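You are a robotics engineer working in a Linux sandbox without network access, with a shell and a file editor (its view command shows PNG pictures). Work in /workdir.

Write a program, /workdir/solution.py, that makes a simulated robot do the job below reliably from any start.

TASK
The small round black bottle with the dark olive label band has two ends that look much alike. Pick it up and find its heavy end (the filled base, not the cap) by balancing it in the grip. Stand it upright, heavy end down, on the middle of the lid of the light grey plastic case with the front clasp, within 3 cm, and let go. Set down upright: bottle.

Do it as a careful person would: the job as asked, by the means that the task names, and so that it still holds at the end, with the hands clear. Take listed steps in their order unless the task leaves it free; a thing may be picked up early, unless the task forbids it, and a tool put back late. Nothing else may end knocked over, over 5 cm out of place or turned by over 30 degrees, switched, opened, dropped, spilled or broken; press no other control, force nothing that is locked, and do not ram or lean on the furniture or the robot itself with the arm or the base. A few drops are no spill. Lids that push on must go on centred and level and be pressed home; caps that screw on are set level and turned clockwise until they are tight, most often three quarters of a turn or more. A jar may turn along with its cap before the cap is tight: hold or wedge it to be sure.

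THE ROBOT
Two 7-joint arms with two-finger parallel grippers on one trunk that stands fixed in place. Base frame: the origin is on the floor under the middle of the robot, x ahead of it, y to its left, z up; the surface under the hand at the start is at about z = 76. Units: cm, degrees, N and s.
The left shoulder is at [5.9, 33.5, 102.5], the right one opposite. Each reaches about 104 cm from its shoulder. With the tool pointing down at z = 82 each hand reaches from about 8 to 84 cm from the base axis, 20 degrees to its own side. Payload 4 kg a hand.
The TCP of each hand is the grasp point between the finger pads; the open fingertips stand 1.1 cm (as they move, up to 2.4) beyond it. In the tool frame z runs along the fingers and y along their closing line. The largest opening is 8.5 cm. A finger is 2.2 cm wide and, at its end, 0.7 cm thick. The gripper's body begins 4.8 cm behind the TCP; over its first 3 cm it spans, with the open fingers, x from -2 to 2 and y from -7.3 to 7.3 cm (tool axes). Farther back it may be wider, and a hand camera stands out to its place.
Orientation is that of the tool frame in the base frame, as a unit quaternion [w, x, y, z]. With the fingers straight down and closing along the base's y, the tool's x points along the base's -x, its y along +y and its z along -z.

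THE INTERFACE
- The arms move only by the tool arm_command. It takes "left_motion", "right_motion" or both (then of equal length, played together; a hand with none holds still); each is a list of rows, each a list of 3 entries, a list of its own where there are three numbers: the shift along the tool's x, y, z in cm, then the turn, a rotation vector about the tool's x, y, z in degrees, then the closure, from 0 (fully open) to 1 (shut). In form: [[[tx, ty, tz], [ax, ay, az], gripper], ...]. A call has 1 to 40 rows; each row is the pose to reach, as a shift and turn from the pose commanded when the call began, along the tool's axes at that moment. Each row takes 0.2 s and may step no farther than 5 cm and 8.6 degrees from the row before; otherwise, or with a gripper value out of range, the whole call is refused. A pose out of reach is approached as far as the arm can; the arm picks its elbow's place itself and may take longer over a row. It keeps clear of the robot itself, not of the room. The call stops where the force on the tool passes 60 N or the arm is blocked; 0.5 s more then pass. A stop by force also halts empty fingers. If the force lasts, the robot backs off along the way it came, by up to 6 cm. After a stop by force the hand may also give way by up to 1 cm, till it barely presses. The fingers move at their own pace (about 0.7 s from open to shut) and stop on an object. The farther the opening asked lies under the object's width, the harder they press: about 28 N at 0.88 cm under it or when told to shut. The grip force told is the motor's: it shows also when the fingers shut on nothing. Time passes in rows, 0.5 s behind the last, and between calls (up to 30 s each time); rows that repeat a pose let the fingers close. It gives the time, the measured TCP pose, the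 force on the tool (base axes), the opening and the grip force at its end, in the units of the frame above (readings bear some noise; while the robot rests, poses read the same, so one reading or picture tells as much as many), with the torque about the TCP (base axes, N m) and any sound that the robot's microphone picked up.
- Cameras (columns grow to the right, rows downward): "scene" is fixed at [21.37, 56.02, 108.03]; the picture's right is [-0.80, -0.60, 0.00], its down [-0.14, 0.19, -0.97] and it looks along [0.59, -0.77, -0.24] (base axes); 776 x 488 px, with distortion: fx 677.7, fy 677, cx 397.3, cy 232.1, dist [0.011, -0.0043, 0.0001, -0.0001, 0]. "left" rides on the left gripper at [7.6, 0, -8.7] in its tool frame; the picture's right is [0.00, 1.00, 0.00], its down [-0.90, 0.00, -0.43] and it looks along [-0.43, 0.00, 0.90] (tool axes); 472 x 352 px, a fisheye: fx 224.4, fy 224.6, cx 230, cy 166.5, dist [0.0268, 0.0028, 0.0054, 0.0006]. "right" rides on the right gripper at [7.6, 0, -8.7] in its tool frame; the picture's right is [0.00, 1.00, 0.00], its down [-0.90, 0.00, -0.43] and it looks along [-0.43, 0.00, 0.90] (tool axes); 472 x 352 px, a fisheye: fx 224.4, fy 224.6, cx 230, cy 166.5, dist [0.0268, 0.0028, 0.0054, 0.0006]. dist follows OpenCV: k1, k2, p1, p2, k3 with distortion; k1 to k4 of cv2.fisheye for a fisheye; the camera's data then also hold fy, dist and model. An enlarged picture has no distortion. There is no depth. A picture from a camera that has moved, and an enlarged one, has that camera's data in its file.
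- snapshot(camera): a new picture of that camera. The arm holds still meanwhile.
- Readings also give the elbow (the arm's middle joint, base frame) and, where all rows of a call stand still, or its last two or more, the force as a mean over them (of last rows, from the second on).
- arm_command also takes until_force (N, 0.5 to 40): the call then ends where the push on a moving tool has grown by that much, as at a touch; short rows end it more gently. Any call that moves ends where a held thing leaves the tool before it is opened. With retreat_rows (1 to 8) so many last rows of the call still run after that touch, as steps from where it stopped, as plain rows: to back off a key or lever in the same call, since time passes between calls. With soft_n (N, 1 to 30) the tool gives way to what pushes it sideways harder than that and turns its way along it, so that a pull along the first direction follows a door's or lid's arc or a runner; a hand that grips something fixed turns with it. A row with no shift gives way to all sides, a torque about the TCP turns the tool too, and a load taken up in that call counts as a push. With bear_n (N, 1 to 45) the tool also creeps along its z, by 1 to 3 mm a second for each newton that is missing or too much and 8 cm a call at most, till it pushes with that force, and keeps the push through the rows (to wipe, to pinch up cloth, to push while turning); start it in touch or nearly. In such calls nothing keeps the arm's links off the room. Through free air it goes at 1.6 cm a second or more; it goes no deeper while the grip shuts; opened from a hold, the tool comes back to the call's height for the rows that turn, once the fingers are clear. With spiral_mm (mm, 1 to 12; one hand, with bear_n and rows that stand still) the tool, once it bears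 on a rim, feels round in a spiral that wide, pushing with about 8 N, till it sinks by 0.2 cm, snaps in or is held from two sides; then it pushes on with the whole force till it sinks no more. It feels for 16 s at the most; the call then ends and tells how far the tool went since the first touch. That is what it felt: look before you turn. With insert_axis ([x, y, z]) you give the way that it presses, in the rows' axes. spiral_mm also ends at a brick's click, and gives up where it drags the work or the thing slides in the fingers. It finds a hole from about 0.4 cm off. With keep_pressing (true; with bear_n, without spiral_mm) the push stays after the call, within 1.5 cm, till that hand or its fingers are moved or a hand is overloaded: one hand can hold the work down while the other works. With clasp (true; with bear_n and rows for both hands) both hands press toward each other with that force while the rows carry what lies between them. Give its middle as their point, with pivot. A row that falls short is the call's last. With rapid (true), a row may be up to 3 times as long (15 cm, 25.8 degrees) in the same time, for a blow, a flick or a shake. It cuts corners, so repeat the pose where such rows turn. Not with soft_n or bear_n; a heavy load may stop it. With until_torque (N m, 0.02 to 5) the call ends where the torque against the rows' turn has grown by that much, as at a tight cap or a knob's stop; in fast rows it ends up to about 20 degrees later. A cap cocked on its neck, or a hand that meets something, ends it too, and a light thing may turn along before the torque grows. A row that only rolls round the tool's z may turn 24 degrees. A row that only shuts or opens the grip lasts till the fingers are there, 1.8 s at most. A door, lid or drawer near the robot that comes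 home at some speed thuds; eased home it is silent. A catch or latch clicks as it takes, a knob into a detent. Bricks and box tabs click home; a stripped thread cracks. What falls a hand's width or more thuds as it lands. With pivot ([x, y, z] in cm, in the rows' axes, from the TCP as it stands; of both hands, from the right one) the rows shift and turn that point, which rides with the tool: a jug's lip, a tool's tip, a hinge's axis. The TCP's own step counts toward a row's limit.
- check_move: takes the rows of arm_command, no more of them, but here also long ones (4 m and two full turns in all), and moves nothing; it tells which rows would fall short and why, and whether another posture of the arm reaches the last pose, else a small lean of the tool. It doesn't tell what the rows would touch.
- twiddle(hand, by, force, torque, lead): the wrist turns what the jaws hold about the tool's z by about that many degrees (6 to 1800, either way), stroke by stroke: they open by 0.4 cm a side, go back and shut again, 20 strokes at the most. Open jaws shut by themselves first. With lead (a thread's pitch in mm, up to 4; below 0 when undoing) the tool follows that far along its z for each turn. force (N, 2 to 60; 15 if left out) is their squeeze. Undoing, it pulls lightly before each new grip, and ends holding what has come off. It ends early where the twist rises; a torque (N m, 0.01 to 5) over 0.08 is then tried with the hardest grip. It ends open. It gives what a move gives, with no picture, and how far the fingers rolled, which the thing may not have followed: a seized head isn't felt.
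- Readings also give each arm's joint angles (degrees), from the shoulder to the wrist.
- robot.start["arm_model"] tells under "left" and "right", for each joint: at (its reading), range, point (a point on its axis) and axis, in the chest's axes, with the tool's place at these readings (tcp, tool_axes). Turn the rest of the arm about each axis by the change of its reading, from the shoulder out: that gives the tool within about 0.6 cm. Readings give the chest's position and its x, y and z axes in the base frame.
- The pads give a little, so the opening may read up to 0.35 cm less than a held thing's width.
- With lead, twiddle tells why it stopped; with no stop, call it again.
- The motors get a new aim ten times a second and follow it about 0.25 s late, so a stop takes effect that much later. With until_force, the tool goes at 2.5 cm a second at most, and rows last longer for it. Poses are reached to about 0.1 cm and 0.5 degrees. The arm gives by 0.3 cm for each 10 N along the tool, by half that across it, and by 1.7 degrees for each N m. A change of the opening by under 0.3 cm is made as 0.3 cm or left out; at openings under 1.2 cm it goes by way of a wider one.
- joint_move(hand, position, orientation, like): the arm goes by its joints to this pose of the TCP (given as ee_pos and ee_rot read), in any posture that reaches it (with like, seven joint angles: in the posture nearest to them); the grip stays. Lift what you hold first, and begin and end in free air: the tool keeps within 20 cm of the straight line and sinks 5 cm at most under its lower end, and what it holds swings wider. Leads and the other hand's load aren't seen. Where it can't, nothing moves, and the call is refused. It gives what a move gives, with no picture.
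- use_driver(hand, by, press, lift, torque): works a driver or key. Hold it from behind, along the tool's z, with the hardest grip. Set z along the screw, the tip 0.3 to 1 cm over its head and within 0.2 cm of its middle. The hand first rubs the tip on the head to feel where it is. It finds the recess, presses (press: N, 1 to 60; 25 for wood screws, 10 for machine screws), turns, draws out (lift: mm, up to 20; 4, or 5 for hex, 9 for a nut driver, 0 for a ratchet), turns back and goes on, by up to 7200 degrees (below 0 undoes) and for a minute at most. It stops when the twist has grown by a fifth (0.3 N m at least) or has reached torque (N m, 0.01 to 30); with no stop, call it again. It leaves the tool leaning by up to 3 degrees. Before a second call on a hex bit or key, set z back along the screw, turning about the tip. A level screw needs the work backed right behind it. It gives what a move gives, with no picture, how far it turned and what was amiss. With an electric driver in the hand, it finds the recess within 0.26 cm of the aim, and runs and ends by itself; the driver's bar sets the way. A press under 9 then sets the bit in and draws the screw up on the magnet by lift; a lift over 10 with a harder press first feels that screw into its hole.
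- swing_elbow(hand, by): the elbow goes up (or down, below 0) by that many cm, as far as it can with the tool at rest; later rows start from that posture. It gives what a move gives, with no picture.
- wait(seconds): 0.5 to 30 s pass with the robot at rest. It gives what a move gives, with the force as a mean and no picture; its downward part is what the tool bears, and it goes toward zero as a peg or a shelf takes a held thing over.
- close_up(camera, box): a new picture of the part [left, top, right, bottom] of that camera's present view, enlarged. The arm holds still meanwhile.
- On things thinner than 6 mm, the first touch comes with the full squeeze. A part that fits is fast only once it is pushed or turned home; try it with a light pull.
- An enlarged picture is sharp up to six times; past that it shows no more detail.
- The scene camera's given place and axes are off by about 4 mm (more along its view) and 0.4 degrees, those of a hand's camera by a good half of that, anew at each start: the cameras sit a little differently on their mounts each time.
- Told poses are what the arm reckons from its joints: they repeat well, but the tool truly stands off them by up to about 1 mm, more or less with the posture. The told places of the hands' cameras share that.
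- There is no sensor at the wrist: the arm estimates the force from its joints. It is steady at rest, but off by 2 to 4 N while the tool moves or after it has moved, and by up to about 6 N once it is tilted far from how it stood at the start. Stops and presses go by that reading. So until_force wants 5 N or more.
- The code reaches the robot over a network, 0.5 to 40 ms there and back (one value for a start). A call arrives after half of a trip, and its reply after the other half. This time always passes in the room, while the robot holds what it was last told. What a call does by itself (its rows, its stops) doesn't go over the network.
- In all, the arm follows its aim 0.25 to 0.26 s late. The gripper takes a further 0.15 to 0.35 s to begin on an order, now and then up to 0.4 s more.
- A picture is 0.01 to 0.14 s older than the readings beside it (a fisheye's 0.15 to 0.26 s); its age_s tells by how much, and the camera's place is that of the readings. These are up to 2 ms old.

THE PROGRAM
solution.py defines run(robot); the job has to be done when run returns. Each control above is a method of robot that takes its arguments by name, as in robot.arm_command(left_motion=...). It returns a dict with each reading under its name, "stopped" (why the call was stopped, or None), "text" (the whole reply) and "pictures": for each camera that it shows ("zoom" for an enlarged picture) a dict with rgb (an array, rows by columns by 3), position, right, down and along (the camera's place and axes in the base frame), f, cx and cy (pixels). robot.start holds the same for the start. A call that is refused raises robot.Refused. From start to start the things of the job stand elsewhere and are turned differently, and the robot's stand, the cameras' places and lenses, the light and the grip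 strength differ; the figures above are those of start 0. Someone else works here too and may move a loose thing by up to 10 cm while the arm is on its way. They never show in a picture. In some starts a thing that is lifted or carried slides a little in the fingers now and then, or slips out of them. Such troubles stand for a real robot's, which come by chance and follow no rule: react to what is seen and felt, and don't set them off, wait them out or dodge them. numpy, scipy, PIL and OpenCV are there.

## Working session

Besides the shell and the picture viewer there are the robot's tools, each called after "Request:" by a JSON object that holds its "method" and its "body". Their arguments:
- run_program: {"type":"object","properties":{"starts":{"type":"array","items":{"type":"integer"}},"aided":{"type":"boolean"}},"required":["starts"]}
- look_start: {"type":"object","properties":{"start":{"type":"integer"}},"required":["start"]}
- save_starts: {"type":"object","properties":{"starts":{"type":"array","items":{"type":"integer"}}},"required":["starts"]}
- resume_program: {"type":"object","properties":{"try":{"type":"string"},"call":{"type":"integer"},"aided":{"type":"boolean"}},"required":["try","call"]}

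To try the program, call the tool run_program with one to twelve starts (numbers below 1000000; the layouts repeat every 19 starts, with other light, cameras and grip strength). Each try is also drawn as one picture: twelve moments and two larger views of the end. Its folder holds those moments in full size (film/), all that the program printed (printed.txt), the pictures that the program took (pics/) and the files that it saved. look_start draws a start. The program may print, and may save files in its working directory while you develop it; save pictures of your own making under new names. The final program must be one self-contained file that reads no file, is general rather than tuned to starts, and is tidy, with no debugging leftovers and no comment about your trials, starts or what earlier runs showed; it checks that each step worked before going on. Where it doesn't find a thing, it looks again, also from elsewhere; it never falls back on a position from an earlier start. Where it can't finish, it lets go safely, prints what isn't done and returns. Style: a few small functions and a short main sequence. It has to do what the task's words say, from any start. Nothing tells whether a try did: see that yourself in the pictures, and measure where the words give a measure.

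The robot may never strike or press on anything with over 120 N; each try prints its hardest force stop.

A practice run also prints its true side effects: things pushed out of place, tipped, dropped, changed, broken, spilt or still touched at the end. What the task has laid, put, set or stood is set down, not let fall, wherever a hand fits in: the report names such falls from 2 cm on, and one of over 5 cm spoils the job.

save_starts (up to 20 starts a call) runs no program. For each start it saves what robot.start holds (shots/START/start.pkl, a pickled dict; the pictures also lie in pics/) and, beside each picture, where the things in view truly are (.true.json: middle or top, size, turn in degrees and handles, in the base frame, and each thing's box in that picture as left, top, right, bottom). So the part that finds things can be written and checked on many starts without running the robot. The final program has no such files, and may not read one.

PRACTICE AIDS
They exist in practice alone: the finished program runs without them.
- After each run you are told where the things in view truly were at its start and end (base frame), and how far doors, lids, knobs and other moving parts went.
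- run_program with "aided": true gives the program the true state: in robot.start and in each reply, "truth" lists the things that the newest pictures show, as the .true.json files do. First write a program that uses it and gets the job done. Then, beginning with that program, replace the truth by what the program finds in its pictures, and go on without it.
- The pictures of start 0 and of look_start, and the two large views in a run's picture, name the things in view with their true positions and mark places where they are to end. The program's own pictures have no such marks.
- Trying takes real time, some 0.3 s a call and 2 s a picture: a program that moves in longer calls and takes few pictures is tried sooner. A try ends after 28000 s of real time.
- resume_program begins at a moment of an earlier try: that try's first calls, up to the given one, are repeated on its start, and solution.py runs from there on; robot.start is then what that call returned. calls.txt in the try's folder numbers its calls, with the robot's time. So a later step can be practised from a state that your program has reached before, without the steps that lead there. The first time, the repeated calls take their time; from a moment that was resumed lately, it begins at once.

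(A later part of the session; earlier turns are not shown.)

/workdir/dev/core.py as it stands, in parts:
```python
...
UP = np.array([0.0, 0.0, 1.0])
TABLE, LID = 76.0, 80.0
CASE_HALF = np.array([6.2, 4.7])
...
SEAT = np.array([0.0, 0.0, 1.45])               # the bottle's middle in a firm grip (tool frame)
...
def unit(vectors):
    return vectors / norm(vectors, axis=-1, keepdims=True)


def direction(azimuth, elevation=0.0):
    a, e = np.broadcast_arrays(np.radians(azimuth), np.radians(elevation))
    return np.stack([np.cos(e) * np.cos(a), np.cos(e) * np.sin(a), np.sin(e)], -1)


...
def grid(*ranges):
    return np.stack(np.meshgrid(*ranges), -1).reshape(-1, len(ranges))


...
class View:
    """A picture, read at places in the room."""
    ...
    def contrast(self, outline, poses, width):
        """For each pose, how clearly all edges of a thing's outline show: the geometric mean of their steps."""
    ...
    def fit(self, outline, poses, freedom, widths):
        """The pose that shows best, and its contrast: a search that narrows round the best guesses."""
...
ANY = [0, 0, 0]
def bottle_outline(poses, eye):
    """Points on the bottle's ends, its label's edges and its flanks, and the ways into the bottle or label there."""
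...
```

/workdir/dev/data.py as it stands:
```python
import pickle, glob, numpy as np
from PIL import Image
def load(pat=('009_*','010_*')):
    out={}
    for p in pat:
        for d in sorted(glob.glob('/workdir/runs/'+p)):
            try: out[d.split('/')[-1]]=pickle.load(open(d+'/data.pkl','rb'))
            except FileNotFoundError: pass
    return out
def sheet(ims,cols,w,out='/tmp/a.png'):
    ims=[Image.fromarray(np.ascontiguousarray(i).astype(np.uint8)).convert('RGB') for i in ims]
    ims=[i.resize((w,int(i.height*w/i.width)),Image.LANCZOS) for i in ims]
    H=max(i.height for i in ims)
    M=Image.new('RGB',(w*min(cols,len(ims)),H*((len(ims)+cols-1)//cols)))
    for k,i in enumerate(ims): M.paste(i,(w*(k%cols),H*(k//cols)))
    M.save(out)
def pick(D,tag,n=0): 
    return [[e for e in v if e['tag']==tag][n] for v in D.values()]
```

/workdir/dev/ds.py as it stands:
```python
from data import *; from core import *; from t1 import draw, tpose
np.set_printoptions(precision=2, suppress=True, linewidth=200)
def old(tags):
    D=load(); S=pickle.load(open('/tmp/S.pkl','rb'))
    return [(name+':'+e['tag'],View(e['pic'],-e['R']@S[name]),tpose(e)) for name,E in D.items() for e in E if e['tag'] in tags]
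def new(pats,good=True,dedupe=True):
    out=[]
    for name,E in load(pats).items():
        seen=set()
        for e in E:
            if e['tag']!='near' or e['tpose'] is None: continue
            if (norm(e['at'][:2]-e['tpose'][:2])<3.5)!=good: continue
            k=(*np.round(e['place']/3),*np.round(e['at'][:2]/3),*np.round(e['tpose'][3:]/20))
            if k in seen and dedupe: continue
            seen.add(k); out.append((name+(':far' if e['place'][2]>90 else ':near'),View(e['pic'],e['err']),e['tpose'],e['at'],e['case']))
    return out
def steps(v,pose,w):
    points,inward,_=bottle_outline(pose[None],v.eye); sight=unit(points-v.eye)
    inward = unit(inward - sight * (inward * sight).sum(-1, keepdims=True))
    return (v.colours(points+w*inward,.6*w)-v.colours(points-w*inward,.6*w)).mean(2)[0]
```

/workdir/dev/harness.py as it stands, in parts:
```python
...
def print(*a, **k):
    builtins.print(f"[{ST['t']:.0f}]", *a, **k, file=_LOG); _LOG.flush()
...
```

Request:
{"method": "run_program", "body": {"starts": [32,35,23,24], "aided": true}}

```text
start 32: the program ran to its end; ended at 103 s after 94 calls; force stops 0; side effects: none; picture: runs/018_start32/film.png
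truly, at the start (base frame, cm): flux bottle middle [73.1, -6.6, 77.6], turned -93.0 degrees; socket set case middle [76.8, 13.5, 78.0], turned -14.0 degrees; flux bottle cap middle [71.5, -6.5, 77.7], turned -93.0 degrees; desk display middle [82.0, -7.0, 81.0], turned -91.0 degrees; loyalty card middle [92.4, 31.4, 76.0], turned -101.0 degrees
truly, at the end (base frame, cm): flux bottle middle [75.5, 6.4, 77.7], turned 52.0 degrees; socket set case middle [76.8, 13.5, 78.0], turned -14.0 degrees; flux bottle cap middle [74.2, 7.4, 77.7], turned 52.0 degrees; desk display middle [82.0, -7.0, 81.0], turned -91.0 degrees; extension cord middle [96.0, -1.7, 76.6]; screw bag middle [94.5, 13.9, 76.5], its own corners [[89.8, 12.5, 76.5], [95.9, 9.2, 76.4], [99.0, 15.1, 76.5], [93.1, 18.3, 76.6]], 100% lying open; mounting screw middle [94.7, 13.7, 76.3], turned 13.0 degrees; extension cord middle [92.0, -15.3, 76.4]; mounting screw middle [95.2, 12.8, 76.2], turned 18.0 degrees; mounting screw middle [94.3, 14.7, 76.3], turned 6.0 degrees; long screwdriver middle [102.4, 8.0, 77.1], turned 67.0 degrees; near clamp screw middle [99.0, 15.8, 78.7], turned to 0.0 degrees (shut 720.0, open 0.0); clamp strap middle [100.2, 15.9, 78.5], slid to 0.01 (shut 0.2, open 0.0); first plate screw middle [99.8, 18.4, 80.6], turned to 1080.0 degrees (shut 1080.0, open 0.0); wire stripper middle [104.6, 4.9, 76.5], turned 68.0 degrees; far clamp screw middle [101.3, 16.1, 78.7], turned to 0.0 degrees (shut 720.0, open 0.0)
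truly, parts that move: wire stripper handle turns from 0 (shut) to 18 (open) degrees: 0 at the start, 0 to 0 on the way, 0 at the end; spinner wheel turns from 0 (shut) to 360 (open) degrees: -0 at the start, -0 to -0 on the way, -0 at the end; white dimmer knob turns from 0 (shut) to 300 (open) degrees: 0 at the start, 0 to 0 on the way, 0 at the end; clamp strap slides from 2 (shut) to 0 (open) mm: 0.1 at the start, 0.1 to 0.1 on the way, 0.1 at the end; near clamp screw turns from 720 (shut) to 0 (open) degrees: 0 at the start, 0 to 0 on the way, 0 at the end; first plate screw turns from 1080 (shut) to 0 (open) degrees: 1080 at the start, 1080 to 1080 on the way, 1080 at the end; far clamp screw turns from 720 (shut) to 0 (open) degrees: 0 at the start, 0 to 0 on the way, 0 at the end

start 35: the program ran to its end; ended at 41 s after 50 calls; force stops 0; side effects: none; picture: runs/018_start35/film.png
truly, at the start (base frame, cm): flux bottle middle [63.1, -16.6, 77.6], turned -93.0 degrees; socket set case middle [68.6, 4.4, 78.0], turned -81.0 degrees; flux bottle cap middle [61.5, -16.5, 77.7], turned -93.0 degrees; desk display middle [72.0, -17.0, 81.0], turned -91.0 degrees; loyalty card middle [82.4, 21.4, 76.0], turned -101.0 degrees; mounting screw middle [84.3, 4.7, 76.3], turned 6.0 degrees; white dimmer knob middle [89.2, 12.6, 81.4], turned to 0.0 degrees (shut 0.0, open 300.0); screw bag middle [84.5, 3.9, 76.5], its own corners [[79.8, 2.5, 76.5], [85.9, -0.8, 76.4], [89.0, 5.1, 76.5], [83.1, 8.3, 76.6]], 100% lying open; mounting screw middle [84.7, 3.7, 76.3], turned 13.0 degrees; white dimmer middle [89.2, 12.6, 79.3], turned -82.0 degrees; mounting screw middle [85.2, 2.8, 76.2], turned 18.0 degrees; white metal box middle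 [89.3, 11.8, 78.0], turned -82.0 degrees; near clamp screw middle [89.0, 5.8, 78.7], turned to 0.0 degrees (shut 720.0, open 0.0); narrow screw tin lid middle [91.7, 26.6, 83.4], turned -90.0 degrees; plastic vial middle [86.3, 30.8, 76.4], turned -86.0 degrees
truly, at the end (base frame, cm): flux bottle middle [67.7, -21.0, 77.7], turned -174.0 degrees; socket set case middle [68.6, 4.4, 78.0], turned -81.0 degrees; flux bottle cap middle [67.6, -22.6, 77.7], turned -174.0 degrees; desk display middle [72.1, -17.0, 81.0], turned -91.0 degrees; extension cord middle [82.0, -25.3, 76.4]; extension cord middle [86.0, -11.7, 76.6]; long screwdriver middle [92.4, -2.0, 77.1], turned 67.0 degrees; extension cord socket middle [89.2, -34.4, 77.2], turned 20.0 degrees; screw bag middle [84.5, 3.9, 76.5], its own corners [[79.8, 2.5, 76.5], [85.9, -0.8, 76.4], [89.0, 5.1, 76.5], [83.1, 8.3, 76.6]], 100% lying open; mounting screw middle [85.2, 2.8, 76.2], turned 18.0 degrees; mounting screw middle [84.7, 3.7, 76.3], turned 13.0 degrees; mounting screw middle [84.3, 4.7, 76.3], turned 6.0 degrees; wire stripper middle [94.6, -5.1, 76.5], turned 68.0 degrees; wire stripper handle middle [95.6, -7.9, 76.5], turned to 0.0 degrees (shut 0.0, open 18.0); near clamp screw middle [89.0, 5.8, 78.7], turned to 0.0 degrees (shut 720.0, open 0.0); clamp strap middle [90.2, 5.9, 78.5], slid to 0.01 (shut 0.2, open 0.0)
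truly, parts that move: white dimmer knob turns from 0 (shut) to 300 (open) degrees: 0 at the start, 0 to 0 on the way, 0 at the end; near clamp screw turns from 720 (shut) to 0 (open) degrees: 0 at the start, 0 to 0 on the way, 0 at the end; wire stripper handle turns from 0 (shut) to 18 (open) degrees: 0 at the start, 0 to 0 on the way, 0 at the end; clamp strap slides from 2 (shut) to 0 (open) mm: 0.1 at the start, 0.1 to 0.1 on the way, 0.1 at the end

start 23: the program ran to its end; ended at 242 s after 196 calls; force stops 0; side effects: none; picture: runs/018_start23/film.png
truly, at the start (base frame, cm): flux bottle middle [68.1, -16.6, 77.6], turned -93.0 degrees; socket set case middle [71.4, 3.9, 78.0], turned -176.0 degrees; flux bottle cap middle [66.5, -16.5, 77.7], turned -93.0 degrees; desk display middle [77.0, -17.0, 81.0], turned -91.0 degrees; extension cord middle [87.0, -25.3, 76.4]
truly, at the end (base frame, cm): flux bottle middle [68.2, -16.1, 77.6], turned -93.0 degrees; socket set case middle [71.4, 3.9, 78.0], turned -176.0 degrees; flux bottle cap middle [66.6, -16.0, 77.7], turned -93.0 degrees; desk display middle [77.0, -17.0, 81.0], turned -91.0 degrees; extension cord middle [87.0, -25.3, 76.4]; extension cord middle [91.0, -11.6, 76.6]; long screwdriver middle [97.4, -2.0, 77.1], turned 67.0 degrees; screw bag middle [89.5, 3.9, 76.5], its own corners [[84.8, 2.5, 76.5], [90.9, -0.8, 76.4], [94.0, 5.1, 76.5], [88.1, 8.3, 76.6]], 100% lying open; mounting screw middle [90.2, 2.8, 76.2], turned 18.0 degrees; mounting screw middle [89.7, 3.7, 76.3], turned 13.0 degrees; mounting screw middle [89.3, 4.7, 76.3], turned 6.0 degrees; extension cord socket middle [94.2, -34.3, 77.2], turned 20.0 degrees; wire stripper middle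 [99.6, -5.1, 76.5], turned 68.0 degrees; near clamp screw middle [94.0, 5.8, 78.7], turned to 0.0 degrees (shut 720.0, open 0.0); wire stripper handle middle [100.6, -7.9, 76.5], turned to 0.0 degrees (shut 0.0, open 18.0); clamp strap middle [95.2, 5.9, 78.5], slid to 0.01 (shut 0.2, open 0.0)
truly, parts that move: near clamp screw turns from 720 (shut) to 0 (open) degrees: 0 at the start, 0 to 0 on the way, 0 at the end; wire stripper handle turns from 0 (shut) to 18 (open) degrees: 0 at the start, 0 to 0 on the way, 0 at the end; clamp strap slides from 2 (shut) to 0 (open) mm: 0.1 at the start, 0.1 to 0.1 on the way, 0.1 at the end; far clamp screw turns from 720 (shut) to 0 (open) degrees: 0 at the start, 0 to 0 on the way, 0 at the end; white dimmer knob turns from 0 (shut) to 300 (open) degrees: 0 at the start, 0 to 0 on the way, 0 at the end

start 24: the program ran to its end; ended at 241 s after 196 calls; force stops 0; side effects: none; picture: runs/018_start24/film.png
truly, at the start (base frame, cm): flux bottle middle [73.1, -6.6, 77.6], turned -93.0 degrees; socket set case middle [73.2, 13.7, 78.0], turned -151.0 degrees; flux bottle cap middle [71.5, -6.5, 77.7], turned -93.0 degrees; desk display middle [82.0, -7.0, 81.0], turned -91.0 degrees
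truly, at the end (base frame, cm): flux bottle middle [73.2, -7.1, 77.6], turned -94.0 degrees; socket set case middle [73.2, 13.7, 78.0], turned -151.0 degrees; flux bottle cap middle [71.6, -6.9, 77.7], turned -94.0 degrees; desk display middle [82.0, -7.0, 81.0], turned -91.0 degrees; extension cord middle [92.0, -15.3, 76.4]; extension cord middle [96.0, -1.7, 76.6]; long screwdriver middle [102.4, 8.0, 77.1], turned 67.0 degrees; screw bag middle [94.5, 13.9, 76.5], its own corners [[89.8, 12.5, 76.5], [95.9, 9.2, 76.4], [99.0, 15.1, 76.5], [93.1, 18.3, 76.6]], 100% lying open; mounting screw middle [95.2, 12.8, 76.2], turned 18.0 degrees; mounting screw middle [94.3, 14.7, 76.3], turned 6.0 degrees; extension cord socket middle [99.2, -24.4, 77.2], turned 20.0 degrees; wire stripper middle [104.6, 4.9, 76.5], turned 68.0 degrees; wire stripper handle middle [105.6, 2.1, 76.5], turned to 0.0 degrees (shut 0.0, open 18.0); clamp strap middle [100.2, 15.9, 78.5], slid to 0.01 (shut 0.2, open 0.0); spinner wheel middle [109.3, -1.6, 76.7], turned to -0.0 degrees (shut 0.0, open 360.0); fidget spinner middle [109.3, -1.6, 76.7], turned 14.0 degrees
truly, parts that move: wire stripper handle turns from 0 (shut) to 18 (open) degrees: 0 at the start, 0 to 0 on the way, 0 at the end; spinner wheel turns from 0 (shut) to 360 (open) degrees: -0 at the start, -0 to -0 on the way, -0 at the end; white dimmer knob turns from 0 (shut) to 300 (open) degrees: 0 at the start, 0 to 0 on the way, 0 at the end; clamp strap slides from 2 (shut) to 0 (open) mm: 0.1 at the start, 0.1 to 0.1 on the way, 0.1 at the end
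```

```bash
cd /workdir; cat > dev/held.py <<'E'
import sys,re,numpy as np
for d in sys.argv[1:]:
    print('==',d); prev=None; line=''
    for l in open(d+'/log.txt'):
        if 'CYCLE' in l: print(line); line=l.strip()[:60]+' '; prev=None
        elif ' held [' in l:
            v=np.array(re.findall(r'\[([^\]]*)\]',l)[2].split(),float)
            line+= '.' if prev is None or np.linalg.norm(v-prev)<0.3 else f' <{l.split()[0]} {np.round(v-prev,1)}> '; prev=v
        elif 'left the tool' in l and 'ended' in l: line+=' LOST'
    print(line)
E
python dev/held.py runs/018_*
```

```text
== runs/018_start23

[8] CYCLE 0 [ 67.9  -16.58  77.64  -3.    -1.  ] ............
[48] CYCLE 1 [ 67.9  -16.43  77.64  -3.    -1.  ] ............
[87] CYCLE 2 [ 68.   -16.38  77.7   -3.     0.  ] ............
[126] CYCLE 3 [ 68.   -16.38  77.7   -3.     0.  ] ............
[165] CYCLE 4 [ 68.   -16.28  77.64  -3.    -1.  ] ............
[203] CYCLE 5 [ 68.   -16.28  77.7   -3.     0.  ] ............
== runs/018_start24

[8] CYCLE 0 [72.9  -6.58 77.64 -3.   -1.  ] ............
[48] CYCLE 1 [72.9  -6.58 77.64 -3.   -1.  ] ............
[87] CYCLE 2 [72.9  -6.68 77.64 -3.   -1.  ] ............
[126] CYCLE 3 [73.   -6.79 77.64 -4.   -1.  ] ............
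[164] CYCLE 4 [72.95 -6.94 77.64 -4.   -1.  ] ............
[203] CYCLE 5 [73.   -6.99 77.64 -4.   -1.  ] ............
== runs/018_start32

[8] CYCLE 0 [72.9  -6.58 77.64 -3.   -1.  ] ......... <[41] [-0.9  0.   1.1]> ..
[48] CYCLE 1 [72.99 -6.49 77.7  -9.    0.  ] ..... <[65] [ 1.7 -2.6  5.9]>  LOST
[68] CYCLE 2 [  71.2   -4.8   78.2 -109.   -90. ] ... <[88] [-1.5  9.6  6.6]>  LOST
[91] CYCLE 3 [ 75.32   6.53  77.7  -38.     0.  ] 
[98] CYCLE 4 [ 75.32   6.53  77.7  -38.     0.  ] 
[101] CYCLE 5 [ 75.32   6.53  77.7  -38.     0.  ] 
== runs/018_start35

[8] CYCLE 0 [ 62.9  -16.58  77.64  -3.    -1.  ] .. <[21] [-4.4  1.8  6.5]>  LOST
[25] CYCLE 1 [ 67.69 -21.2   77.7   86.42   0.  ] 
[31] CYCLE 2 [ 67.69 -21.2   77.7   86.42   0.  ] 
[34] CYCLE 3 [ 67.69 -21.2   77.7   86.42   0.  ] 
[36] CYCLE 4 [ 67.69 -21.2   77.7   86.42   0.  ] 
[38] CYCLE 5 [ 67.69 -21.2   77.7   86.42   0.  ] 
```

```bash
cd /workdir/dev; cat > t14.py <<'E'
from ds import *
D=load(); S=pickle.load(open('/tmp/S.pkl','rb'))
def ends(poses,eye):
    p,n,t=bottle_outline(poses,eye); return p[:,[0,3]],n[:,[0,3]],ANY
for tag in ('held2','held3','held'):
  for nm,ol in (('all',bottle_outline),('ends',ends)):
    out=[]
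    for name,E in D.items():
        e=[x for x in E if x['tag']==tag][0]; v=View(e['pic'],-e['R']@S[name]); R=e['R']
        T=e['truth']; b=np.array(T['flux bottle']['centre']); c=np.array(T['flux bottle cap']['centre']); u=unit(b-c); mid=b-0.2*u
        dx,dz,a=grid(np.arange(-1,2.5,.1),np.arange(-1,2.5,.1),np.arange(-20,21,5)).T
        P=e['pos']+(np.c_[dx,0*dx,dz]+SEAT)@R.T; ax=np.c_[np.sin(np.radians(45+a)),0*a,np.cos(np.radians(45+a))]@R.T
        poses=np.c_[P,np.degrees(np.arctan2(ax[:,1],ax[:,0])),np.degrees(np.arcsin(ax[:,2].clip(-1,1)))]
        sc=v.contrast(ol,poses,0.1); k=sc.argmax(); al=(P-mid)@u
        out.append([al[k],a[k],sc[k],sc[abs(al)>0.7].max()])
    print(tag,nm); print(np.array(out).T)
E
python t14.py
cat > t15.py <<'E'
from ds import *
def mk(foot,top,zt):
  def ol(poses, eye):
    outward = direction(poses[:, 3, None, None] + 90.0 * np.arange(4)[:, None])
    walls = poses[:, None, None, :3] + (np.tile(CASE_HALF, 2)-top)[:, None, None] * outward
    facing = ((eye - walls) * outward).sum(-1, keepdims=True) > 0
    along = np.tile(CASE_HALF[::-1], 2)[:, None, None] * np.linspace(-0.8, 0.8, 12)[:, None]
    points = walls + along * np.cross(UP, outward) - np.where(facing, foot, zt) * UP
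    return points, -outward, [0, 0, 1]
  return ol
items=[]
for name,E in load(['013_*','014_*']).items():
    L=[e for e in E if e['tag']=='case']; L=L[:1] if '013' in name else L
    for e in L:
        if 'socket set case' in e['truth']: items.append((name,View(e['pic'],0),e['truth']['socket set case']))
S=pickle.load(open('/tmp/S.pkl','rb'))
for name,E in list(load().items())[::2]:
    e=[x for x in E if x['tag']=='survey'][0]; items.append((name,View(e['pic'],0),e['truth']['socket set case']))
G=grid(np.arange(50.0, 92), np.arange(-15.0, 32), [LID], np.arange(0, 180, 15))
for par in ((3.7,0,.3),(0.3,0.1,0.3),(0.5,0,0.3)):
    ol=mk(*par); out=[]
    for name,v,T in items:
        d=norm(G[:,:2]-T['centre'][:2],axis=1)
        p,s=v.fit(ol,G[d<13],[1,1,0,10],(0.8,0.4,0.2)); p2,s2=v.fit(ol,G[d>6],[1,1,0,10],(0.8,0.4,0.2))
        out.append([norm(p[:2]-T['centre'][:2]),s,s2])
    print(par); print(np.array(out).T)
E
python t15.py
```

```text
held2 all
[[ 0.01  0.02 -0.11 -0.05  0.01 -0.09 -0.02 -0.1   0.07 -0.06 -0.16  0.01]
 [ 0.    0.    0.   -5.    0.    0.    0.   -5.    0.    0.    0.    0.  ]
 [ 0.63  0.62  0.62  0.59  0.59  0.55  0.58  0.62  0.69  0.63  0.62  0.66]
 [ 0.34  0.31  0.3   0.3   0.4   0.31  0.37  0.28  0.37  0.3   0.28  0.39]]
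held2 ends
[[ 0.01  0.02  0.03  0.03  0.1  -0.02  0.08  0.05  0.07  0.01 -0.09  0.08]
 [ 0.    0.    5.    0.    0.    0.    0.    0.    0.    0.    0.    0.  ]
 [ 0.99  1.    0.99  1.    1.    1.    0.99  1.    1.    0.99  1.    1.  ]
 [ 0.51  0.52  0.47  0.55  0.64  0.49  0.68  0.49  0.61  0.52  0.46  0.55]]
held3 all
[[ 0.04  0.05 -0.01  0.1   0.06  0.09 -0.04 -0.01  0.12  0.13 -0.06  0.  ]
 [ 0.    0.    0.    0.    0.    0.    0.    0.    0.    0.    0.    0.  ]
 [ 0.72  0.64  0.68  0.71  0.7   0.62  0.67  0.67  0.68  0.73  0.64  0.71]
 [ 0.3   0.24  0.28  0.33  0.31  0.31  0.27  0.26  0.29  0.38  0.24  0.28]]
held3 ends
[[ 0.04  0.05 -0.01  0.17  0.14  0.09  0.17  0.06  0.12  0.13  0.01  0.07]
 [ 0.   -5.    0.    0.   -5.    0.    5.    0.    0.    0.    0.    0.  ]
 [ 1.    1.01  1.01  1.    1.01  1.    1.    1.01  1.01  1.01  1.01  1.01]
 [ 0.3   0.32  0.27  0.37  0.32  0.35  0.28  0.28  0.3   0.36  0.34  0.3 ]]
held all
[[ 0.09  0.06  0.01  0.11  0.02  0.09  0.12  0.03  0.03 -0.02  0.03  0.13]
 [ 0.    0.    0.    0.    0.    0.    0.    0.    0.    0.    0.    0.  ]
 [ 0.62  0.63  0.65  0.62  0.64  0.65  0.66  0.61  0.64  0.63  0.62  0.62]
 [ 0.28  0.27  0.24  0.28  0.26  0.28  0.28  0.29  0.3   0.25  0.28  0.29]]
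held ends
[[ 0.17  0.06  0.01  0.53  0.02  0.09  0.12  0.1   0.1   0.05  0.11  0.13]
 [ 0.    0.    0.   15.    0.    0.    0.    0.    0.    0.    0.    0.  ]
 [ 0.7   0.74  0.73  0.76  0.7   0.72  0.73  0.71  0.73  0.7   0.71  0.67]
 [ 0.61  0.62  0.65  0.56  0.59  0.58  0.56  0.58  0.58  0.6   0.59  0.6 ]]
(3.7, 0, 0.3)
[[0.53 0.95 0.53 0.5  0.51 0.5  0.64 0.62 0.54 0.48 0.5  1.72 1.18 1.56 2.21 3.78 3.56 0.37 0.05 0.5  0.64 0.34 0.49]
 [0.58 0.41 0.58 0.57 0.71 0.58 0.59 0.57 0.5  0.41 0.43 0.4  0.44 0.41 0.25 0.31 0.36 0.65 0.81 0.74 0.74 0.69 0.63]
 [0.15 0.37 0.15 0.15 0.18 0.2  0.19 0.15 0.13 0.12 0.14 0.2  0.39 0.2  0.41 0.4  0.44 0.37 0.19 0.13 0.43 0.19 0.13]]
(0.3, 0.1, 0.3)
[[0.42 0.59 0.42 0.4  0.45 0.48 0.63 0.56 0.49 0.51 0.51 0.96 0.75 0.8  0.47 0.54 0.5  0.19 0.09 0.34 0.6  0.22 0.36]
 [0.57 0.51 0.57 0.57 0.61 0.55 0.52 0.5  0.47 0.49 0.38 0.52 0.49 0.58 0.41 0.37 0.34 0.49 0.68 0.59 0.5  0.58 0.46]
 [0.15 0.29 0.15 0.16 0.15 0.21 0.21 0.23 0.16 0.2  0.23 0.27 0.3  0.29 0.3  0.29 0.32 0.26 0.27 0.13 0.35 0.22 0.13]]
(0.5, 0, 0.3)
[[0.57 0.69 0.57 0.54 0.58 0.59 0.7  0.64 0.56 0.59 0.7  1.09 0.85 0.92 0.46 0.81 0.77 0.3  0.07 0.51 0.69 0.31 0.51]
 [0.63 0.62 0.63 0.64 0.69 0.58 0.58 0.56 0.53 0.48 0.4  0.68 0.61 0.71 0.42 0.42 0.41 0.56 0.73 0.68 0.63 0.62 0.55]
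 [0.15 0.29 0.15 0.14 0.18 0.23 0.2  0.23 0.14 0.22 0.22 0.34 0.25 0.39 0.28 0.29 0.32 0.29 0.18 0.15 0.33 0.2  0.14]]
```

```bash
cd /workdir; ls; ls dev; cat dev/core.py
```

```text
dev
pics
runs
shots
solution.py
start0
core.py
data.py
ds.py
e1.py
e2.py
e3.py
e4.py
e5.py
e6.py
e7.py
e8.py
harness.py
held.py
lg.sh
lib.py
mont.py
quiet.py
t1.py
t10.py
t11.py
t12.py
t13.py
t14.py
t15.py
t2.py
t3.py
t4.py
t5.py
t6.py
t7.py
t8.py
t9.py
vis.py
x1.py
x2.py
x3.py
"""Find the heavy end of the small black bottle by balancing it in the grip, then stand it on the grey case.

Lengths are in cm, angles in degrees, forces in N. An attitude of the hand is (heading, lean, roll): lean 0
points the fingers down, roll 180 puts the camera on top. A pose of the bottle is (x, y, z, azimuth, elevation)
of its middle and axis; the rings on its side tell the axis from its reverse. A pose of the case is (x, y, z, yaw).
"""
import cv2
import numpy as np
from numpy.linalg import norm
from scipy.spatial.transform import Rotation
from scipy.special import expit

UP = np.array([0.0, 0.0, 1.0])
TABLE, LID = 76.0, 80.0
CASE_HALF = np.array([6.2, 4.7])
RADIUS, HALF_LENGTH = 1.67, 2.2
RINGS = np.array([-2.18, -0.6, 1.05, 2.15])     # the bottle's ends and the label's edges, along its axis

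SHOULDER = np.array([5.9, -33.5])
SEAT = np.array([0.0, 0.0, 1.45])               # the bottle's middle in a firm grip (tool frame)
CORNER = np.array([-1.1, 0.0, 2.3])             # the pads' lowest corner in a light pinch (tool frame)
OPEN, HALF_OPEN, AJAR, SHUT = 0.0, 0.35, 0.55, 1.0
LEAN = 45
TRIAL_LIFT = 1.2
ROUNDS = 16
CARRY_HEIGHT = LID + HALF_LENGTH + 1.5
CLEAR_HEIGHT = LID + 10
LOOKOUTS = {"right": [((49, -4, 95), (0, LEAN, 180)), ((52, -22, 95), (0, LEAN, 180)),
                      ((50, 8, 98), (15, LEAN, 180)), ((40, -12, 98), (0, LEAN, 180))],
            "left": [((52, 32, 95), (-45, LEAN, -180)), ((62, 38, 98), (-70, LEAN, -180)),
                     ((44, 30, 100), (-20, LEAN, -180))]}


class Trouble(Exception):
    """A step did not work out."""


def unit(vectors):
    return vectors / norm(vectors, axis=-1, keepdims=True)


def direction(azimuth, elevation=0.0):
    a, e = np.broadcast_arrays(np.radians(azimuth), np.radians(elevation))
    return np.stack([np.cos(e) * np.cos(a), np.cos(e) * np.sin(a), np.sin(e)], -1)


def wrap(angle, period=360):
    return (angle + period / 2) % period - period / 2


def grid(*ranges):
    return np.stack(np.meshgrid(*ranges), -1).reshape(-1, len(ranges))


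def turn_of(attitude):
    heading, lean, roll = attitude
    return Rotation.from_euler("ZYZ", [heading, 180 - lean, roll], degrees=True)


# ---------------------------------------------------------------- the arm

class Hand:
    """One arm with its gripper and camera; place and turn are the pose last commanded."""

    def __init__(self, robot, side):
        self.robot, self.side, self.reply = robot, side, robot.start
        self.place, self.turn = self.measured()
        self.attitude, self.closure, self.camera_error = np.zeros(3), OPEN, np.zeros(3)

    def read(self, name):
        return np.array(self.reply[f"{self.side}_{name}"], float)

    def measured(self):
        return self.read("ee_pos"), Rotation.from_quat(np.roll(self.read("ee_rot"), -1))

    def holds(self):
        return self.closure > AJAR and self.read("width") > 2.5

    def fingers(self, closure):
        self.closure = closure
        self.reply = self.robot.arm_command(**{f"{self.side}_motion": [[[0, 0, 0], [0, 0, 0], closure]]})

    def squeeze(self):
        readings = [self.read("grip_force")]
        for _ in range(2):
            self.reply = self.robot.wait(seconds=0.5)
            readings.append(self.read("grip_force"))
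        return np.mean(readings)

    def glide(self, place, attitude=None, step=3.0, **limits):
        """Go straight to a pose. Return why the arm stopped short, or None."""
        start, goal = np.r_[self.place, self.attitude], np.r_[place, self.attitude if attitude is None else attitude]
        count = int(max(norm((goal - start)[:3]) / step, abs(goal - start)[3:].sum() / 7)) + 1
        path = np.linspace(start, goal, count + 1)[[*range(1, count + 1), -1]]
        for part in np.array_split(path, len(path) // 24 + 1):
            back = self.turn.inv()
            motion = {f"{self.side}_motion": [
                [back.apply(pose[:3] - self.place).tolist(),
                 (back * turn_of(pose[3:])).as_rotvec(degrees=True).tolist(), self.closure] for pose in part]}
            if "every row is in reach" not in self.robot.check_move(**motion)["text"]:
                return "the pose is out of reach"
            self.reply = self.robot.arm_command(**motion, **limits)
            if self.reply["stopped"]:
                self.place, self.turn = self.measured()
                self.attitude = min(part[:, 3:], key=lambda a: (self.turn.inv() * turn_of(a)).magnitude())
                return self.reply["stopped"]
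            self.place, self.attitude, self.turn = part[-1, :3], part[-1, 3:], turn_of(part[-1, 3:])
        return None

    def move(self, place, attitude=None, step=3.0, **limits):
        stopped = self.glide(place, attitude, step, **limits)
        if stopped:
            raise Trouble(f"a move ended early ({stopped})")

    def look(self):
        self.view = View(self.robot.snapshot(camera=self.side)["pictures"][self.side], self.turn.apply(self.camera_error))
        return self.view

    def look_at(self, place, radius=5.0):
        """An enlarged picture of what lies round a place."""
        view = self.look()
        size = np.array(view.log.shape[1::-1])
        half = np.clip(radius * view.data["f"] / norm(place - view.eye), 40, size.min() / 2)
        middle = np.clip(view.pixels(place), half, size - half)
        box = np.r_[middle - half, middle + half].astype(int).tolist()
        return View(self.robot.close_up(camera=self.side, box=box)["pictures"]["zoom"], self.turn.apply(self.camera_error))


# ---------------------------------------------------------------- seeing

class View:
    """A picture, read at places in the room."""

    def __init__(self, picture, camera_error):
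        self.data = picture
        self.eye = np.array(picture["position"]) + camera_error
        self.axes = np.array([picture[name] for name in ("right", "down", "along")])
        self.log = np.log(picture["rgb"].astype(np.float32) + 8)

    def pixels(self, points):
        rays, data = (points - self.eye) @ self.axes.T, self.data
        if data.get("model") == "fisheye":
            off_axis = norm(rays[..., :2], axis=-1, keepdims=True) + 1e-9
            angle = np.arctan2(off_axis, rays[..., 2:])
            scale = angle * np.polyval([*data["dist"][::-1], 1], angle ** 2) / off_axis
        else:
            scale = 1 / np.maximum(rays[..., 2:], 0.1)
        return rays[..., :2] * scale * [data["f"], data.get("fy", data["f"])] + [data["cx"], data["cy"]]

    def colours(self, points, blur):
        """Log colours at points (fewer than 32767 groups of them), blurred over so many cm."""
        sigma = blur * self.data["f"] / norm(points.reshape(-1, 3).mean(0) - self.eye)
        image = cv2.GaussianBlur(self.log, (0, 0), max(sigma, 0.6))
        pixels = self.pixels(points).astype(np.float32).reshape(len(points), -1, 2)
        return cv2.remap(image, pixels, None, cv2.INTER_LINEAR, borderMode=cv2.BORDER_REPLICATE).reshape(points.shape)

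    def contrast(self, outline, poses, width):
        """For each pose, how clearly all edges of a thing's outline show: the geometric mean of their steps."""
        points, inward, tints = outline(poses, self.eye)
        sight = unit(points - self.eye)
        across = width * unit(inward - sight * (inward * sight).sum(-1, keepdims=True))
        steps = self.colours(points + across, 0.6 * width) - self.colours(points - across, 0.6 * width)
        thirds = np.stack([part.mean(2) for part in np.split(steps, 3, axis=2)])
        strength = np.where(np.any(tints, -1), (thirds * tints).sum(-1), norm(thirds, axis=-1))
        return np.exp(np.log(np.tanh(np.maximum(strength, 0)) + 0.02).mean((0, 2)))

    def fit(self, outline, poses, freedom, widths):
        """The pose that shows best, and its contrast: a search that narrows round the best guesses."""
        random = np.random.default_rng(0)
        for spread, width in grid([1.0, 0.6, 0.3], widths):
            scores = self.contrast(outline, poses, width)
            best = poses[np.argsort(-scores)[:15]]
            guesses = np.repeat(best, 25, 0)
            poses = np.vstack([best, guesses + random.normal(size=guesses.shape) * freedom * width * spread])
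        return best[0], scores.max()


# An outline gives, for each pose, points along a thing's edges, the ways inward from them, and for each edge
# the tint (red, green, blue) that grows that way; ANY stands for a step of any colour.
ANY = [0, 0, 0]


def bottle_outline(poses, eye):
    """Points on the bottle's ends, its label's edges and its flanks, and the ways into the bottle or label there."""
    middle, axis = poses[:, None, None, :3], direction(poses[:, 3], poses[:, 4])[:, None, None]
    side = np.cross(axis, eye - middle)
    sine = np.minimum(RADIUS / norm(side, axis=-1, keepdims=True), 1)
    side = unit(side)
    front = np.cross(side, axis)
    rings, around = RINGS[:, None, None], np.radians(np.linspace(-58, 58, 12))[:, None]
    face_shows = (abs(rings) > 2) & (((eye - middle) * axis).sum(-1, keepdims=True) / rings > 1)
    arcs = rings * axis + RADIUS * (np.where(face_shows, -1, 1) * np.cos(around) * front + np.sin(around) * side)
    outward = sine * front + np.array([-1, 1])[:, None, None] * np.sqrt(1 - sine ** 2) * side
    flanks = np.linspace(-2, 2, 12)[:, None] * axis + RADIUS * outward
    inward = [np.broadcast_to(-np.sign(rings) * axis, arcs.shape), np.broadcast_to(-outward, flanks.shape)]
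    tints = [ANY, [2, 0, 0], [-2, 0, 2], ANY, ANY, ANY]
    return middle + np.concatenate([arcs, flanks], 1), np.concatenate(inward, 1), tints


def case_outline(poses, eye):
    """Points on the case's silhouette: the foot of the walls that face the camera and the top of the others."""
    outward = direction(poses[:, 3, None, None] + 90.0 * np.arange(4)[:, None])
    walls = poses[:, None, None, :3] + np.tile(CASE_HALF, 2)[:, None, None] * outward
    facing = ((eye - walls) * outward).sum(-1, keepdims=True) > 0
    along = np.tile(CASE_HALF[::-1], 2)[:, None, None] * np.linspace(-0.8, 0.8, 12)[:, None]
    points = walls + along * np.cross(UP, outward) - np.where(facing, LID - TABLE - 0.3, 0.3) * UP
    return points, -outward, [0, 0, 1]


def calibrate(hand):
    """Measure how far the camera is off its told place, by the light strips on the open fingers."""
    place, turn = hand.measured()
    inner, outer = hand.read("width") / 2 + np.array([0.21, 0.73])
    corners = np.array([[[1.1, sign * inner, -2.59], [1.1, sign * outer, -2.59], [1.1, sign * outer, 0.89],
                         [1.1, sign * inner, 0.89]] for sign in (-1, 1)]) @ turn.as_matrix().T
    runs = (np.roll(corners, -1, 1) - corners).reshape(8, 1, 3)
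    points = place + corners.reshape(8, 1, 3) + np.linspace(0.12, 0.88, 9)[:, None] * runs
    across = unit(np.cross(runs, turn.apply([1, 0, 0])))

    def outline(shifts, eye):
        return points + (shifts - place)[:, None, None], across, ANY

    steps = np.linspace(-0.6, 0.6, 9)
    seen, _ = hand.look_at(place, 6.5).fit(outline, place + grid(steps, steps, steps), 1, (0.15, 0.08, 0.04))
    hand.camera_error = hand.camera_error + turn.inv().apply(place - seen)


def from_lookouts(hand, name, search):
    """Search from one lookout after another until the thing is seen."""
    for lookout in LOOKOUTS[hand.side]:
        hand.move(*lookout)
        found = search()
        if found is not None:
            return found
    raise Trouble(f"the {name} is not to be seen")


def find_case(hand):
    def search():
        guesses = grid(np.arange(50.0, 92), np.arange(-15.0, 32), [LID], np.arange(0, 180, 15))
        case, contrast = hand.look().fit(case_outline, guesses, [1, 1, 0, 10], (0.8, 0.4, 0.2))
        return case if contrast > 0.4 else None
    return from_lookouts(hand, "case", search)


def ground_under(places, case):
    offsets = (places[..., :2] - case[:2]) @ direction(case[3] + np.array([0, 90]))[:, :2].T
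    return np.where((abs(offsets) < CASE_HALF).all(-1), LID, TABLE)


def dark_spots(view, case):
    """Places on the table and the lid where something dark, of the bottle's size, has a lighter surround."""
    places = grid(np.arange(42, 92, 0.5), np.arange(-42, 36, 0.5), [RADIUS])
    places[:, 2] += ground_under(places, case)
    sight = unit(places - view.eye)[:, None]
    side, circle = unit(np.cross(sight, UP)), direction(np.arange(0, 360, 30))
    surround = places[:, None] + 3.4 * (circle[:, :1] * side + circle[:, 1:2] * np.cross(sight, side))
    darkness = np.percentile(view.colours(surround, 0.4)[..., 0], 5, axis=1) - view.colours(places, 0.8)[:, 0]
    for _ in range(5):
        spot = places[darkness.argmax()]
        darkness[norm(places - spot, axis=1) < 3] = -np.inf
        yield spot


def bottle_near(hand, place, case):
    """The bottle's pose, lying or standing, if an enlarged picture shows it near this place."""
    view, ground, steps = hand.look_at(place), ground_under(place, case), np.linspace(-2.4, 2.4, 17)
    postures = [([RADIUS], np.arange(0, 360, 15), [0]), ([HALF_LENGTH], [0], [90]), ([HALF_LENGTH], [0], [-90])]
    fits = [view.fit(bottle_outline, grid(steps, steps, *posture) + [*place[:2], ground, 0, 0],
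                     [1, 1, 0, 25, 0], (0.25, 0.12, 0.06)) for posture in postures]
    bottle, contrast = max(fits, key=lambda fit: fit[1])
    return bottle if contrast > 0.24 else None


def find_bottle(hand, case):
    def search():
        poses = (bottle_near(hand, spot, case) for spot in dark_spots(hand.look(), case))
        return next((pose for pose in poses if pose is not None), None)
    return from_lookouts(hand, "bottle", search)


def look_again(hand, bottle, case):
    """The lying bottle's pose from close by; it has to be about where it was."""
    seen = bottle_near(hand, bottle[:3], case)
    if seen is None or stands(seen) or norm(seen[:3] - bottle[:3]) > 1.5 or abs(wrap(seen[3] - bottle[3])) > 20:
        raise Trouble("the bottle is no longer where it was")
    return seen


def stands(bottle):
    return abs(bottle[4]) > 45


def ahead(place):
    """The heading at which the right hand works best at a place."""
    x, y = place[:2] - SHOULDER
    return np.degrees(np.arctan2(y, x)) - 20


def lengthwise(bottle):
    """The attitude with the fingers leaning along the lying bottle, away from the robot."""
    return ahead(bottle) + wrap(bottle[3] - ahead(bottle), 180), LEAN, 180


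# ---------------------------------------------------------------- handling

def seat_at(place, attitude):
    return place[:3] - turn_of(attitude).apply(SEAT)


def hover(hand, bottle, attitude):
    hand.fingers(HALF_OPEN)
    hand.move(seat_at(bottle, attitude) + 4.5 * UP, attitude)


def carry(hand, place, attitude, step=2.0):
    hand.move(seat_at(place, attitude), attitude, step)
    if not hand.holds():
        raise Trouble("the bottle is not in the fingers")


def pick_up(hand, bottle, case, attitude, turned):
    """Grip the bottle firmly, lift it, turn the hand to a new attitude and rise clear of the lid."""
    hover(hand, bottle, attitude)
    if not stands(bottle):
        bottle = look_again(hand, bottle, case)
    hand.move(seat_at(bottle, attitude), step=0.5, until_force=12)
    hand.fingers(SHUT)
    carry(hand, bottle[:3] + 3.2 * UP, attitude, step=0.5)
    place = bottle[:3] + 3.2 * UP - 2 * direction(attitude[0])
    carry(hand, place, turned)
    carry(hand, np.r_[place[:2], max(place[2], CARRY_HEIGHT)], turned)


def set_down(hand):
    """Lower what is held until it rests, then open and rise clear."""
    for _ in range(4):
        height = hand.place[2]
        if hand.holds():
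            hand.glide(np.r_[hand.place[:2], TABLE + 2], step=0.12, until_force=6)
        if height - hand.place[2] < 0.2:
            break
    hand.fingers(HALF_OPEN)
    hand.glide(np.r_[hand.place[:2], max(hand.place[2], CLEAR_HEIGHT)], step=1.5)


def lay_out(hand, bottle, case, far_end, spot):
    """Take one step toward having the bottle lie on a free spot, with the given end away from the robot."""
    heading = ahead(spot)
    if stands(bottle):
        attitude, turned = (ahead(bottle), LEAN, 180), (heading, LEAN, 0)
    elif norm(bottle[:2] - SHOULDER) > 68:
        attitude, turned = lengthwise(bottle), (heading, LEAN, 180)
    else:
        swing = wrap(bottle[3] + 90 - 90 * far_end - heading)
        attitude, turned = (heading, 0, -swing % 180), (heading, 0, 180 * (swing > 0))
    pick_up(hand, bottle, case, attitude, turned)
    carry(hand, np.r_[spot[:2], CARRY_HEIGHT], turned)
    set_down(hand)


def stand_on_lid(hand, watcher, bottle, case):
    """A roll of the leaning hand by half a turn brings the lying bottle's far end to the bottom."""
    attitude = (ahead(bottle), LEAN, 180) if stands(bottle) else lengthwise(bottle)
    roll = 180 if stands(bottle) else 0
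    pick_up(hand, bottle, case, attitude, (attitude[0], LEAN, roll))
    attitude = (ahead(case), LEAN, roll)
    carry(hand, np.r_[case[:2], CARRY_HEIGHT] - 8 * direction(attitude[0]), attitude)
    for _ in range(4):
        case = find_case(watcher)
        over_lid = np.r_[case[:2], CARRY_HEIGHT]
        if norm(seat_at(over_lid, attitude) - hand.place) < 0.7:
            return set_down(hand)
        carry(hand, over_lid, attitude)
    raise Trouble("the case keeps moving")


# ---------------------------------------------------------------- balancing

def judge(trials):
    """The heavy end (1 along the bottle's axis, -1 against it, 0 not yet sure) and the squeeze needed per cm.

    A pinched bottle tips where its centre of mass is too far from the pinch for the squeeze. Both the centre's
    place and the pads' friction are unknown, so all pairs of them are weighed against the trials.
    """
    centre, need = grid(np.r_[-0.6:-0.15:0.05, 0.2:0.65:0.05], np.arange(1.4, 3.25, 0.1)).T
    belief = np.ones(len(centre))
    for lever, squeeze, tipped in trials:
        tips = expit((abs(lever - centre) - squeeze / need) / 0.12)
        belief *= 0.04 + 0.92 * (tips if tipped else 1 - tips)
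    lead = np.average(np.sign(centre), weights=belief)
    return int(np.sign(lead)) * (abs(lead) > 0.998), np.average(need, weights=belief)


def pinch_lightly(hand, bottle, side, need, habit):
    """Pinch with the pads' corners, so far to one side of the middle that an even bottle would be about to tip.

    Return the squeeze, or None if no light one was had. The habit keeps the closure and lever for the next time.
    """
    attitude = lengthwise(bottle)
    for _ in range(8):
        pivot = bottle[:3] + side * habit["lever"] * direction(bottle[3]) - 0.4 * UP
        place = pivot - turn_of(attitude).apply(CORNER)
        if norm(place - hand.place) > 0.02:
            hand.move(place, attitude, step=0.5, until_force=12)
        hand.fingers(habit["closure"])
        squeeze = hand.squeeze()
        if 1.2 < squeeze < 4.8:
            lever, habit["lever"] = habit["lever"], np.clip(squeeze / need, 0.7, 1.8)
            if abs(lever - habit["lever"]) < 0.22:
                return squeeze
        else:
            habit["closure"] += 0.005 if squeeze <= 1.2 else -0.005
        hand.fingers(AJAR)
    return None


def lift_and_watch(hand, bottle, lever):
    """Lift the pinched bottle a little and put it back. Return how far its axis swung up and the pinch slid."""
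    rest = hand.place
    hand.move(rest + TRIAL_LIFT * UP, step=0.15)
    swing, slide, yaw = grid(np.arange(-30, 31, 1.5), np.arange(0, TRIAL_LIFT + 0.05, 0.1), np.linspace(-5, 5, 5)).T
    pivots = bottle[:3] + lever * direction(bottle[3]) + np.outer(TRIAL_LIFT - slide, UP)
    poses = np.c_[pivots - lever * direction(bottle[3] + yaw, swing), bottle[3] + yaw, swing]
    best = hand.look_at(bottle[:3] + TRIAL_LIFT * UP).contrast(bottle_outline, poses, 0.08).argmax()
    hand.move(rest, step=0.25)
    return swing[best], slide[best]


def balance(hand, bottle, case, trials):
    """Hang the bottle from light pinches on either side of its middle in turn, and add the outcomes to trials."""
    habits = {side: {"closure": 0.62, "lever": 1.2} for side in (-1, 1)}
    hover(hand, bottle, lengthwise(bottle))
    for side in (-1, 1) * 6:
        heavy, need = judge(trials)
        if heavy:
            break
        bottle = look_again(hand, bottle, case)
        squeeze = pinch_lightly(hand, bottle, side, need, habits[side])
        if squeeze:
            bottle = look_again(hand, bottle, case)
            lever = (hand.place + hand.turn.apply(CORNER) - bottle[:3]) @ direction(bottle[3])
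            swing, slide = lift_and_watch(hand, bottle, lever)
            tipped = side * swing > 4
            if tipped or slide < 0.6:
                trials.append((lever, squeeze, tipped))
                print(f"Pinched {lever:+.1f} cm from the middle with {squeeze:.1f} N: swung by {swing:+.0f} degrees.")
        hand.fingers(0.5)
    hand.fingers(HALF_OPEN)
    hand.move(hand.place + 4 * UP)


# ---------------------------------------------------------------- the job

def points_away(bottle, end):
    """Whether the bottle lies with this end (0: either) toward where the leaning fingers can point."""
    cosine = direction(*bottle[3:]) @ direction(ahead(bottle) + 10)
    return (end * cosine if end else abs(cosine)) > 0.7


def free_spot(bottle):
    """A place beside the bottle's, near enough to be reached with the fingers straight down."""
    offset = bottle[:2] - SHOULDER
    return SHOULDER + unit(offset) * min(norm(offset) - 2, 66)


def run(robot):
    hand, watcher = Hand(robot, "right"), Hand(robot, "left")
    trials, spot = [], None
    for _ in range(ROUNDS):
        try:
            case = find_case(watcher)
            if spot is None:
                hand.move(*LOOKOUTS["right"][0])
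                calibrate(hand)
            bottle = find_bottle(hand, case)
            spot = free_spot(bottle) if spot is None else spot
            heavy, _ = judge(trials)
            upright = heavy * bottle[4] < -45
            if upright and norm(bottle[:2] - case[:2]) < 2:
                print("Done: the bottle stands on its heavy end in the middle of the lid.")
                return
            if not (upright or points_away(bottle, heavy)):
                lay_out(hand, bottle, case, heavy or 1, spot)
            elif heavy:
                stand_on_lid(hand, watcher, bottle, case)
            else:
                balance(hand, bottle, case, trials)
        except Trouble as trouble:
            print(f"Starting over: {trouble}.")
            set_down(hand)
    print("Not done: the bottle is not known to stand on its heavy end on the lid.")
```

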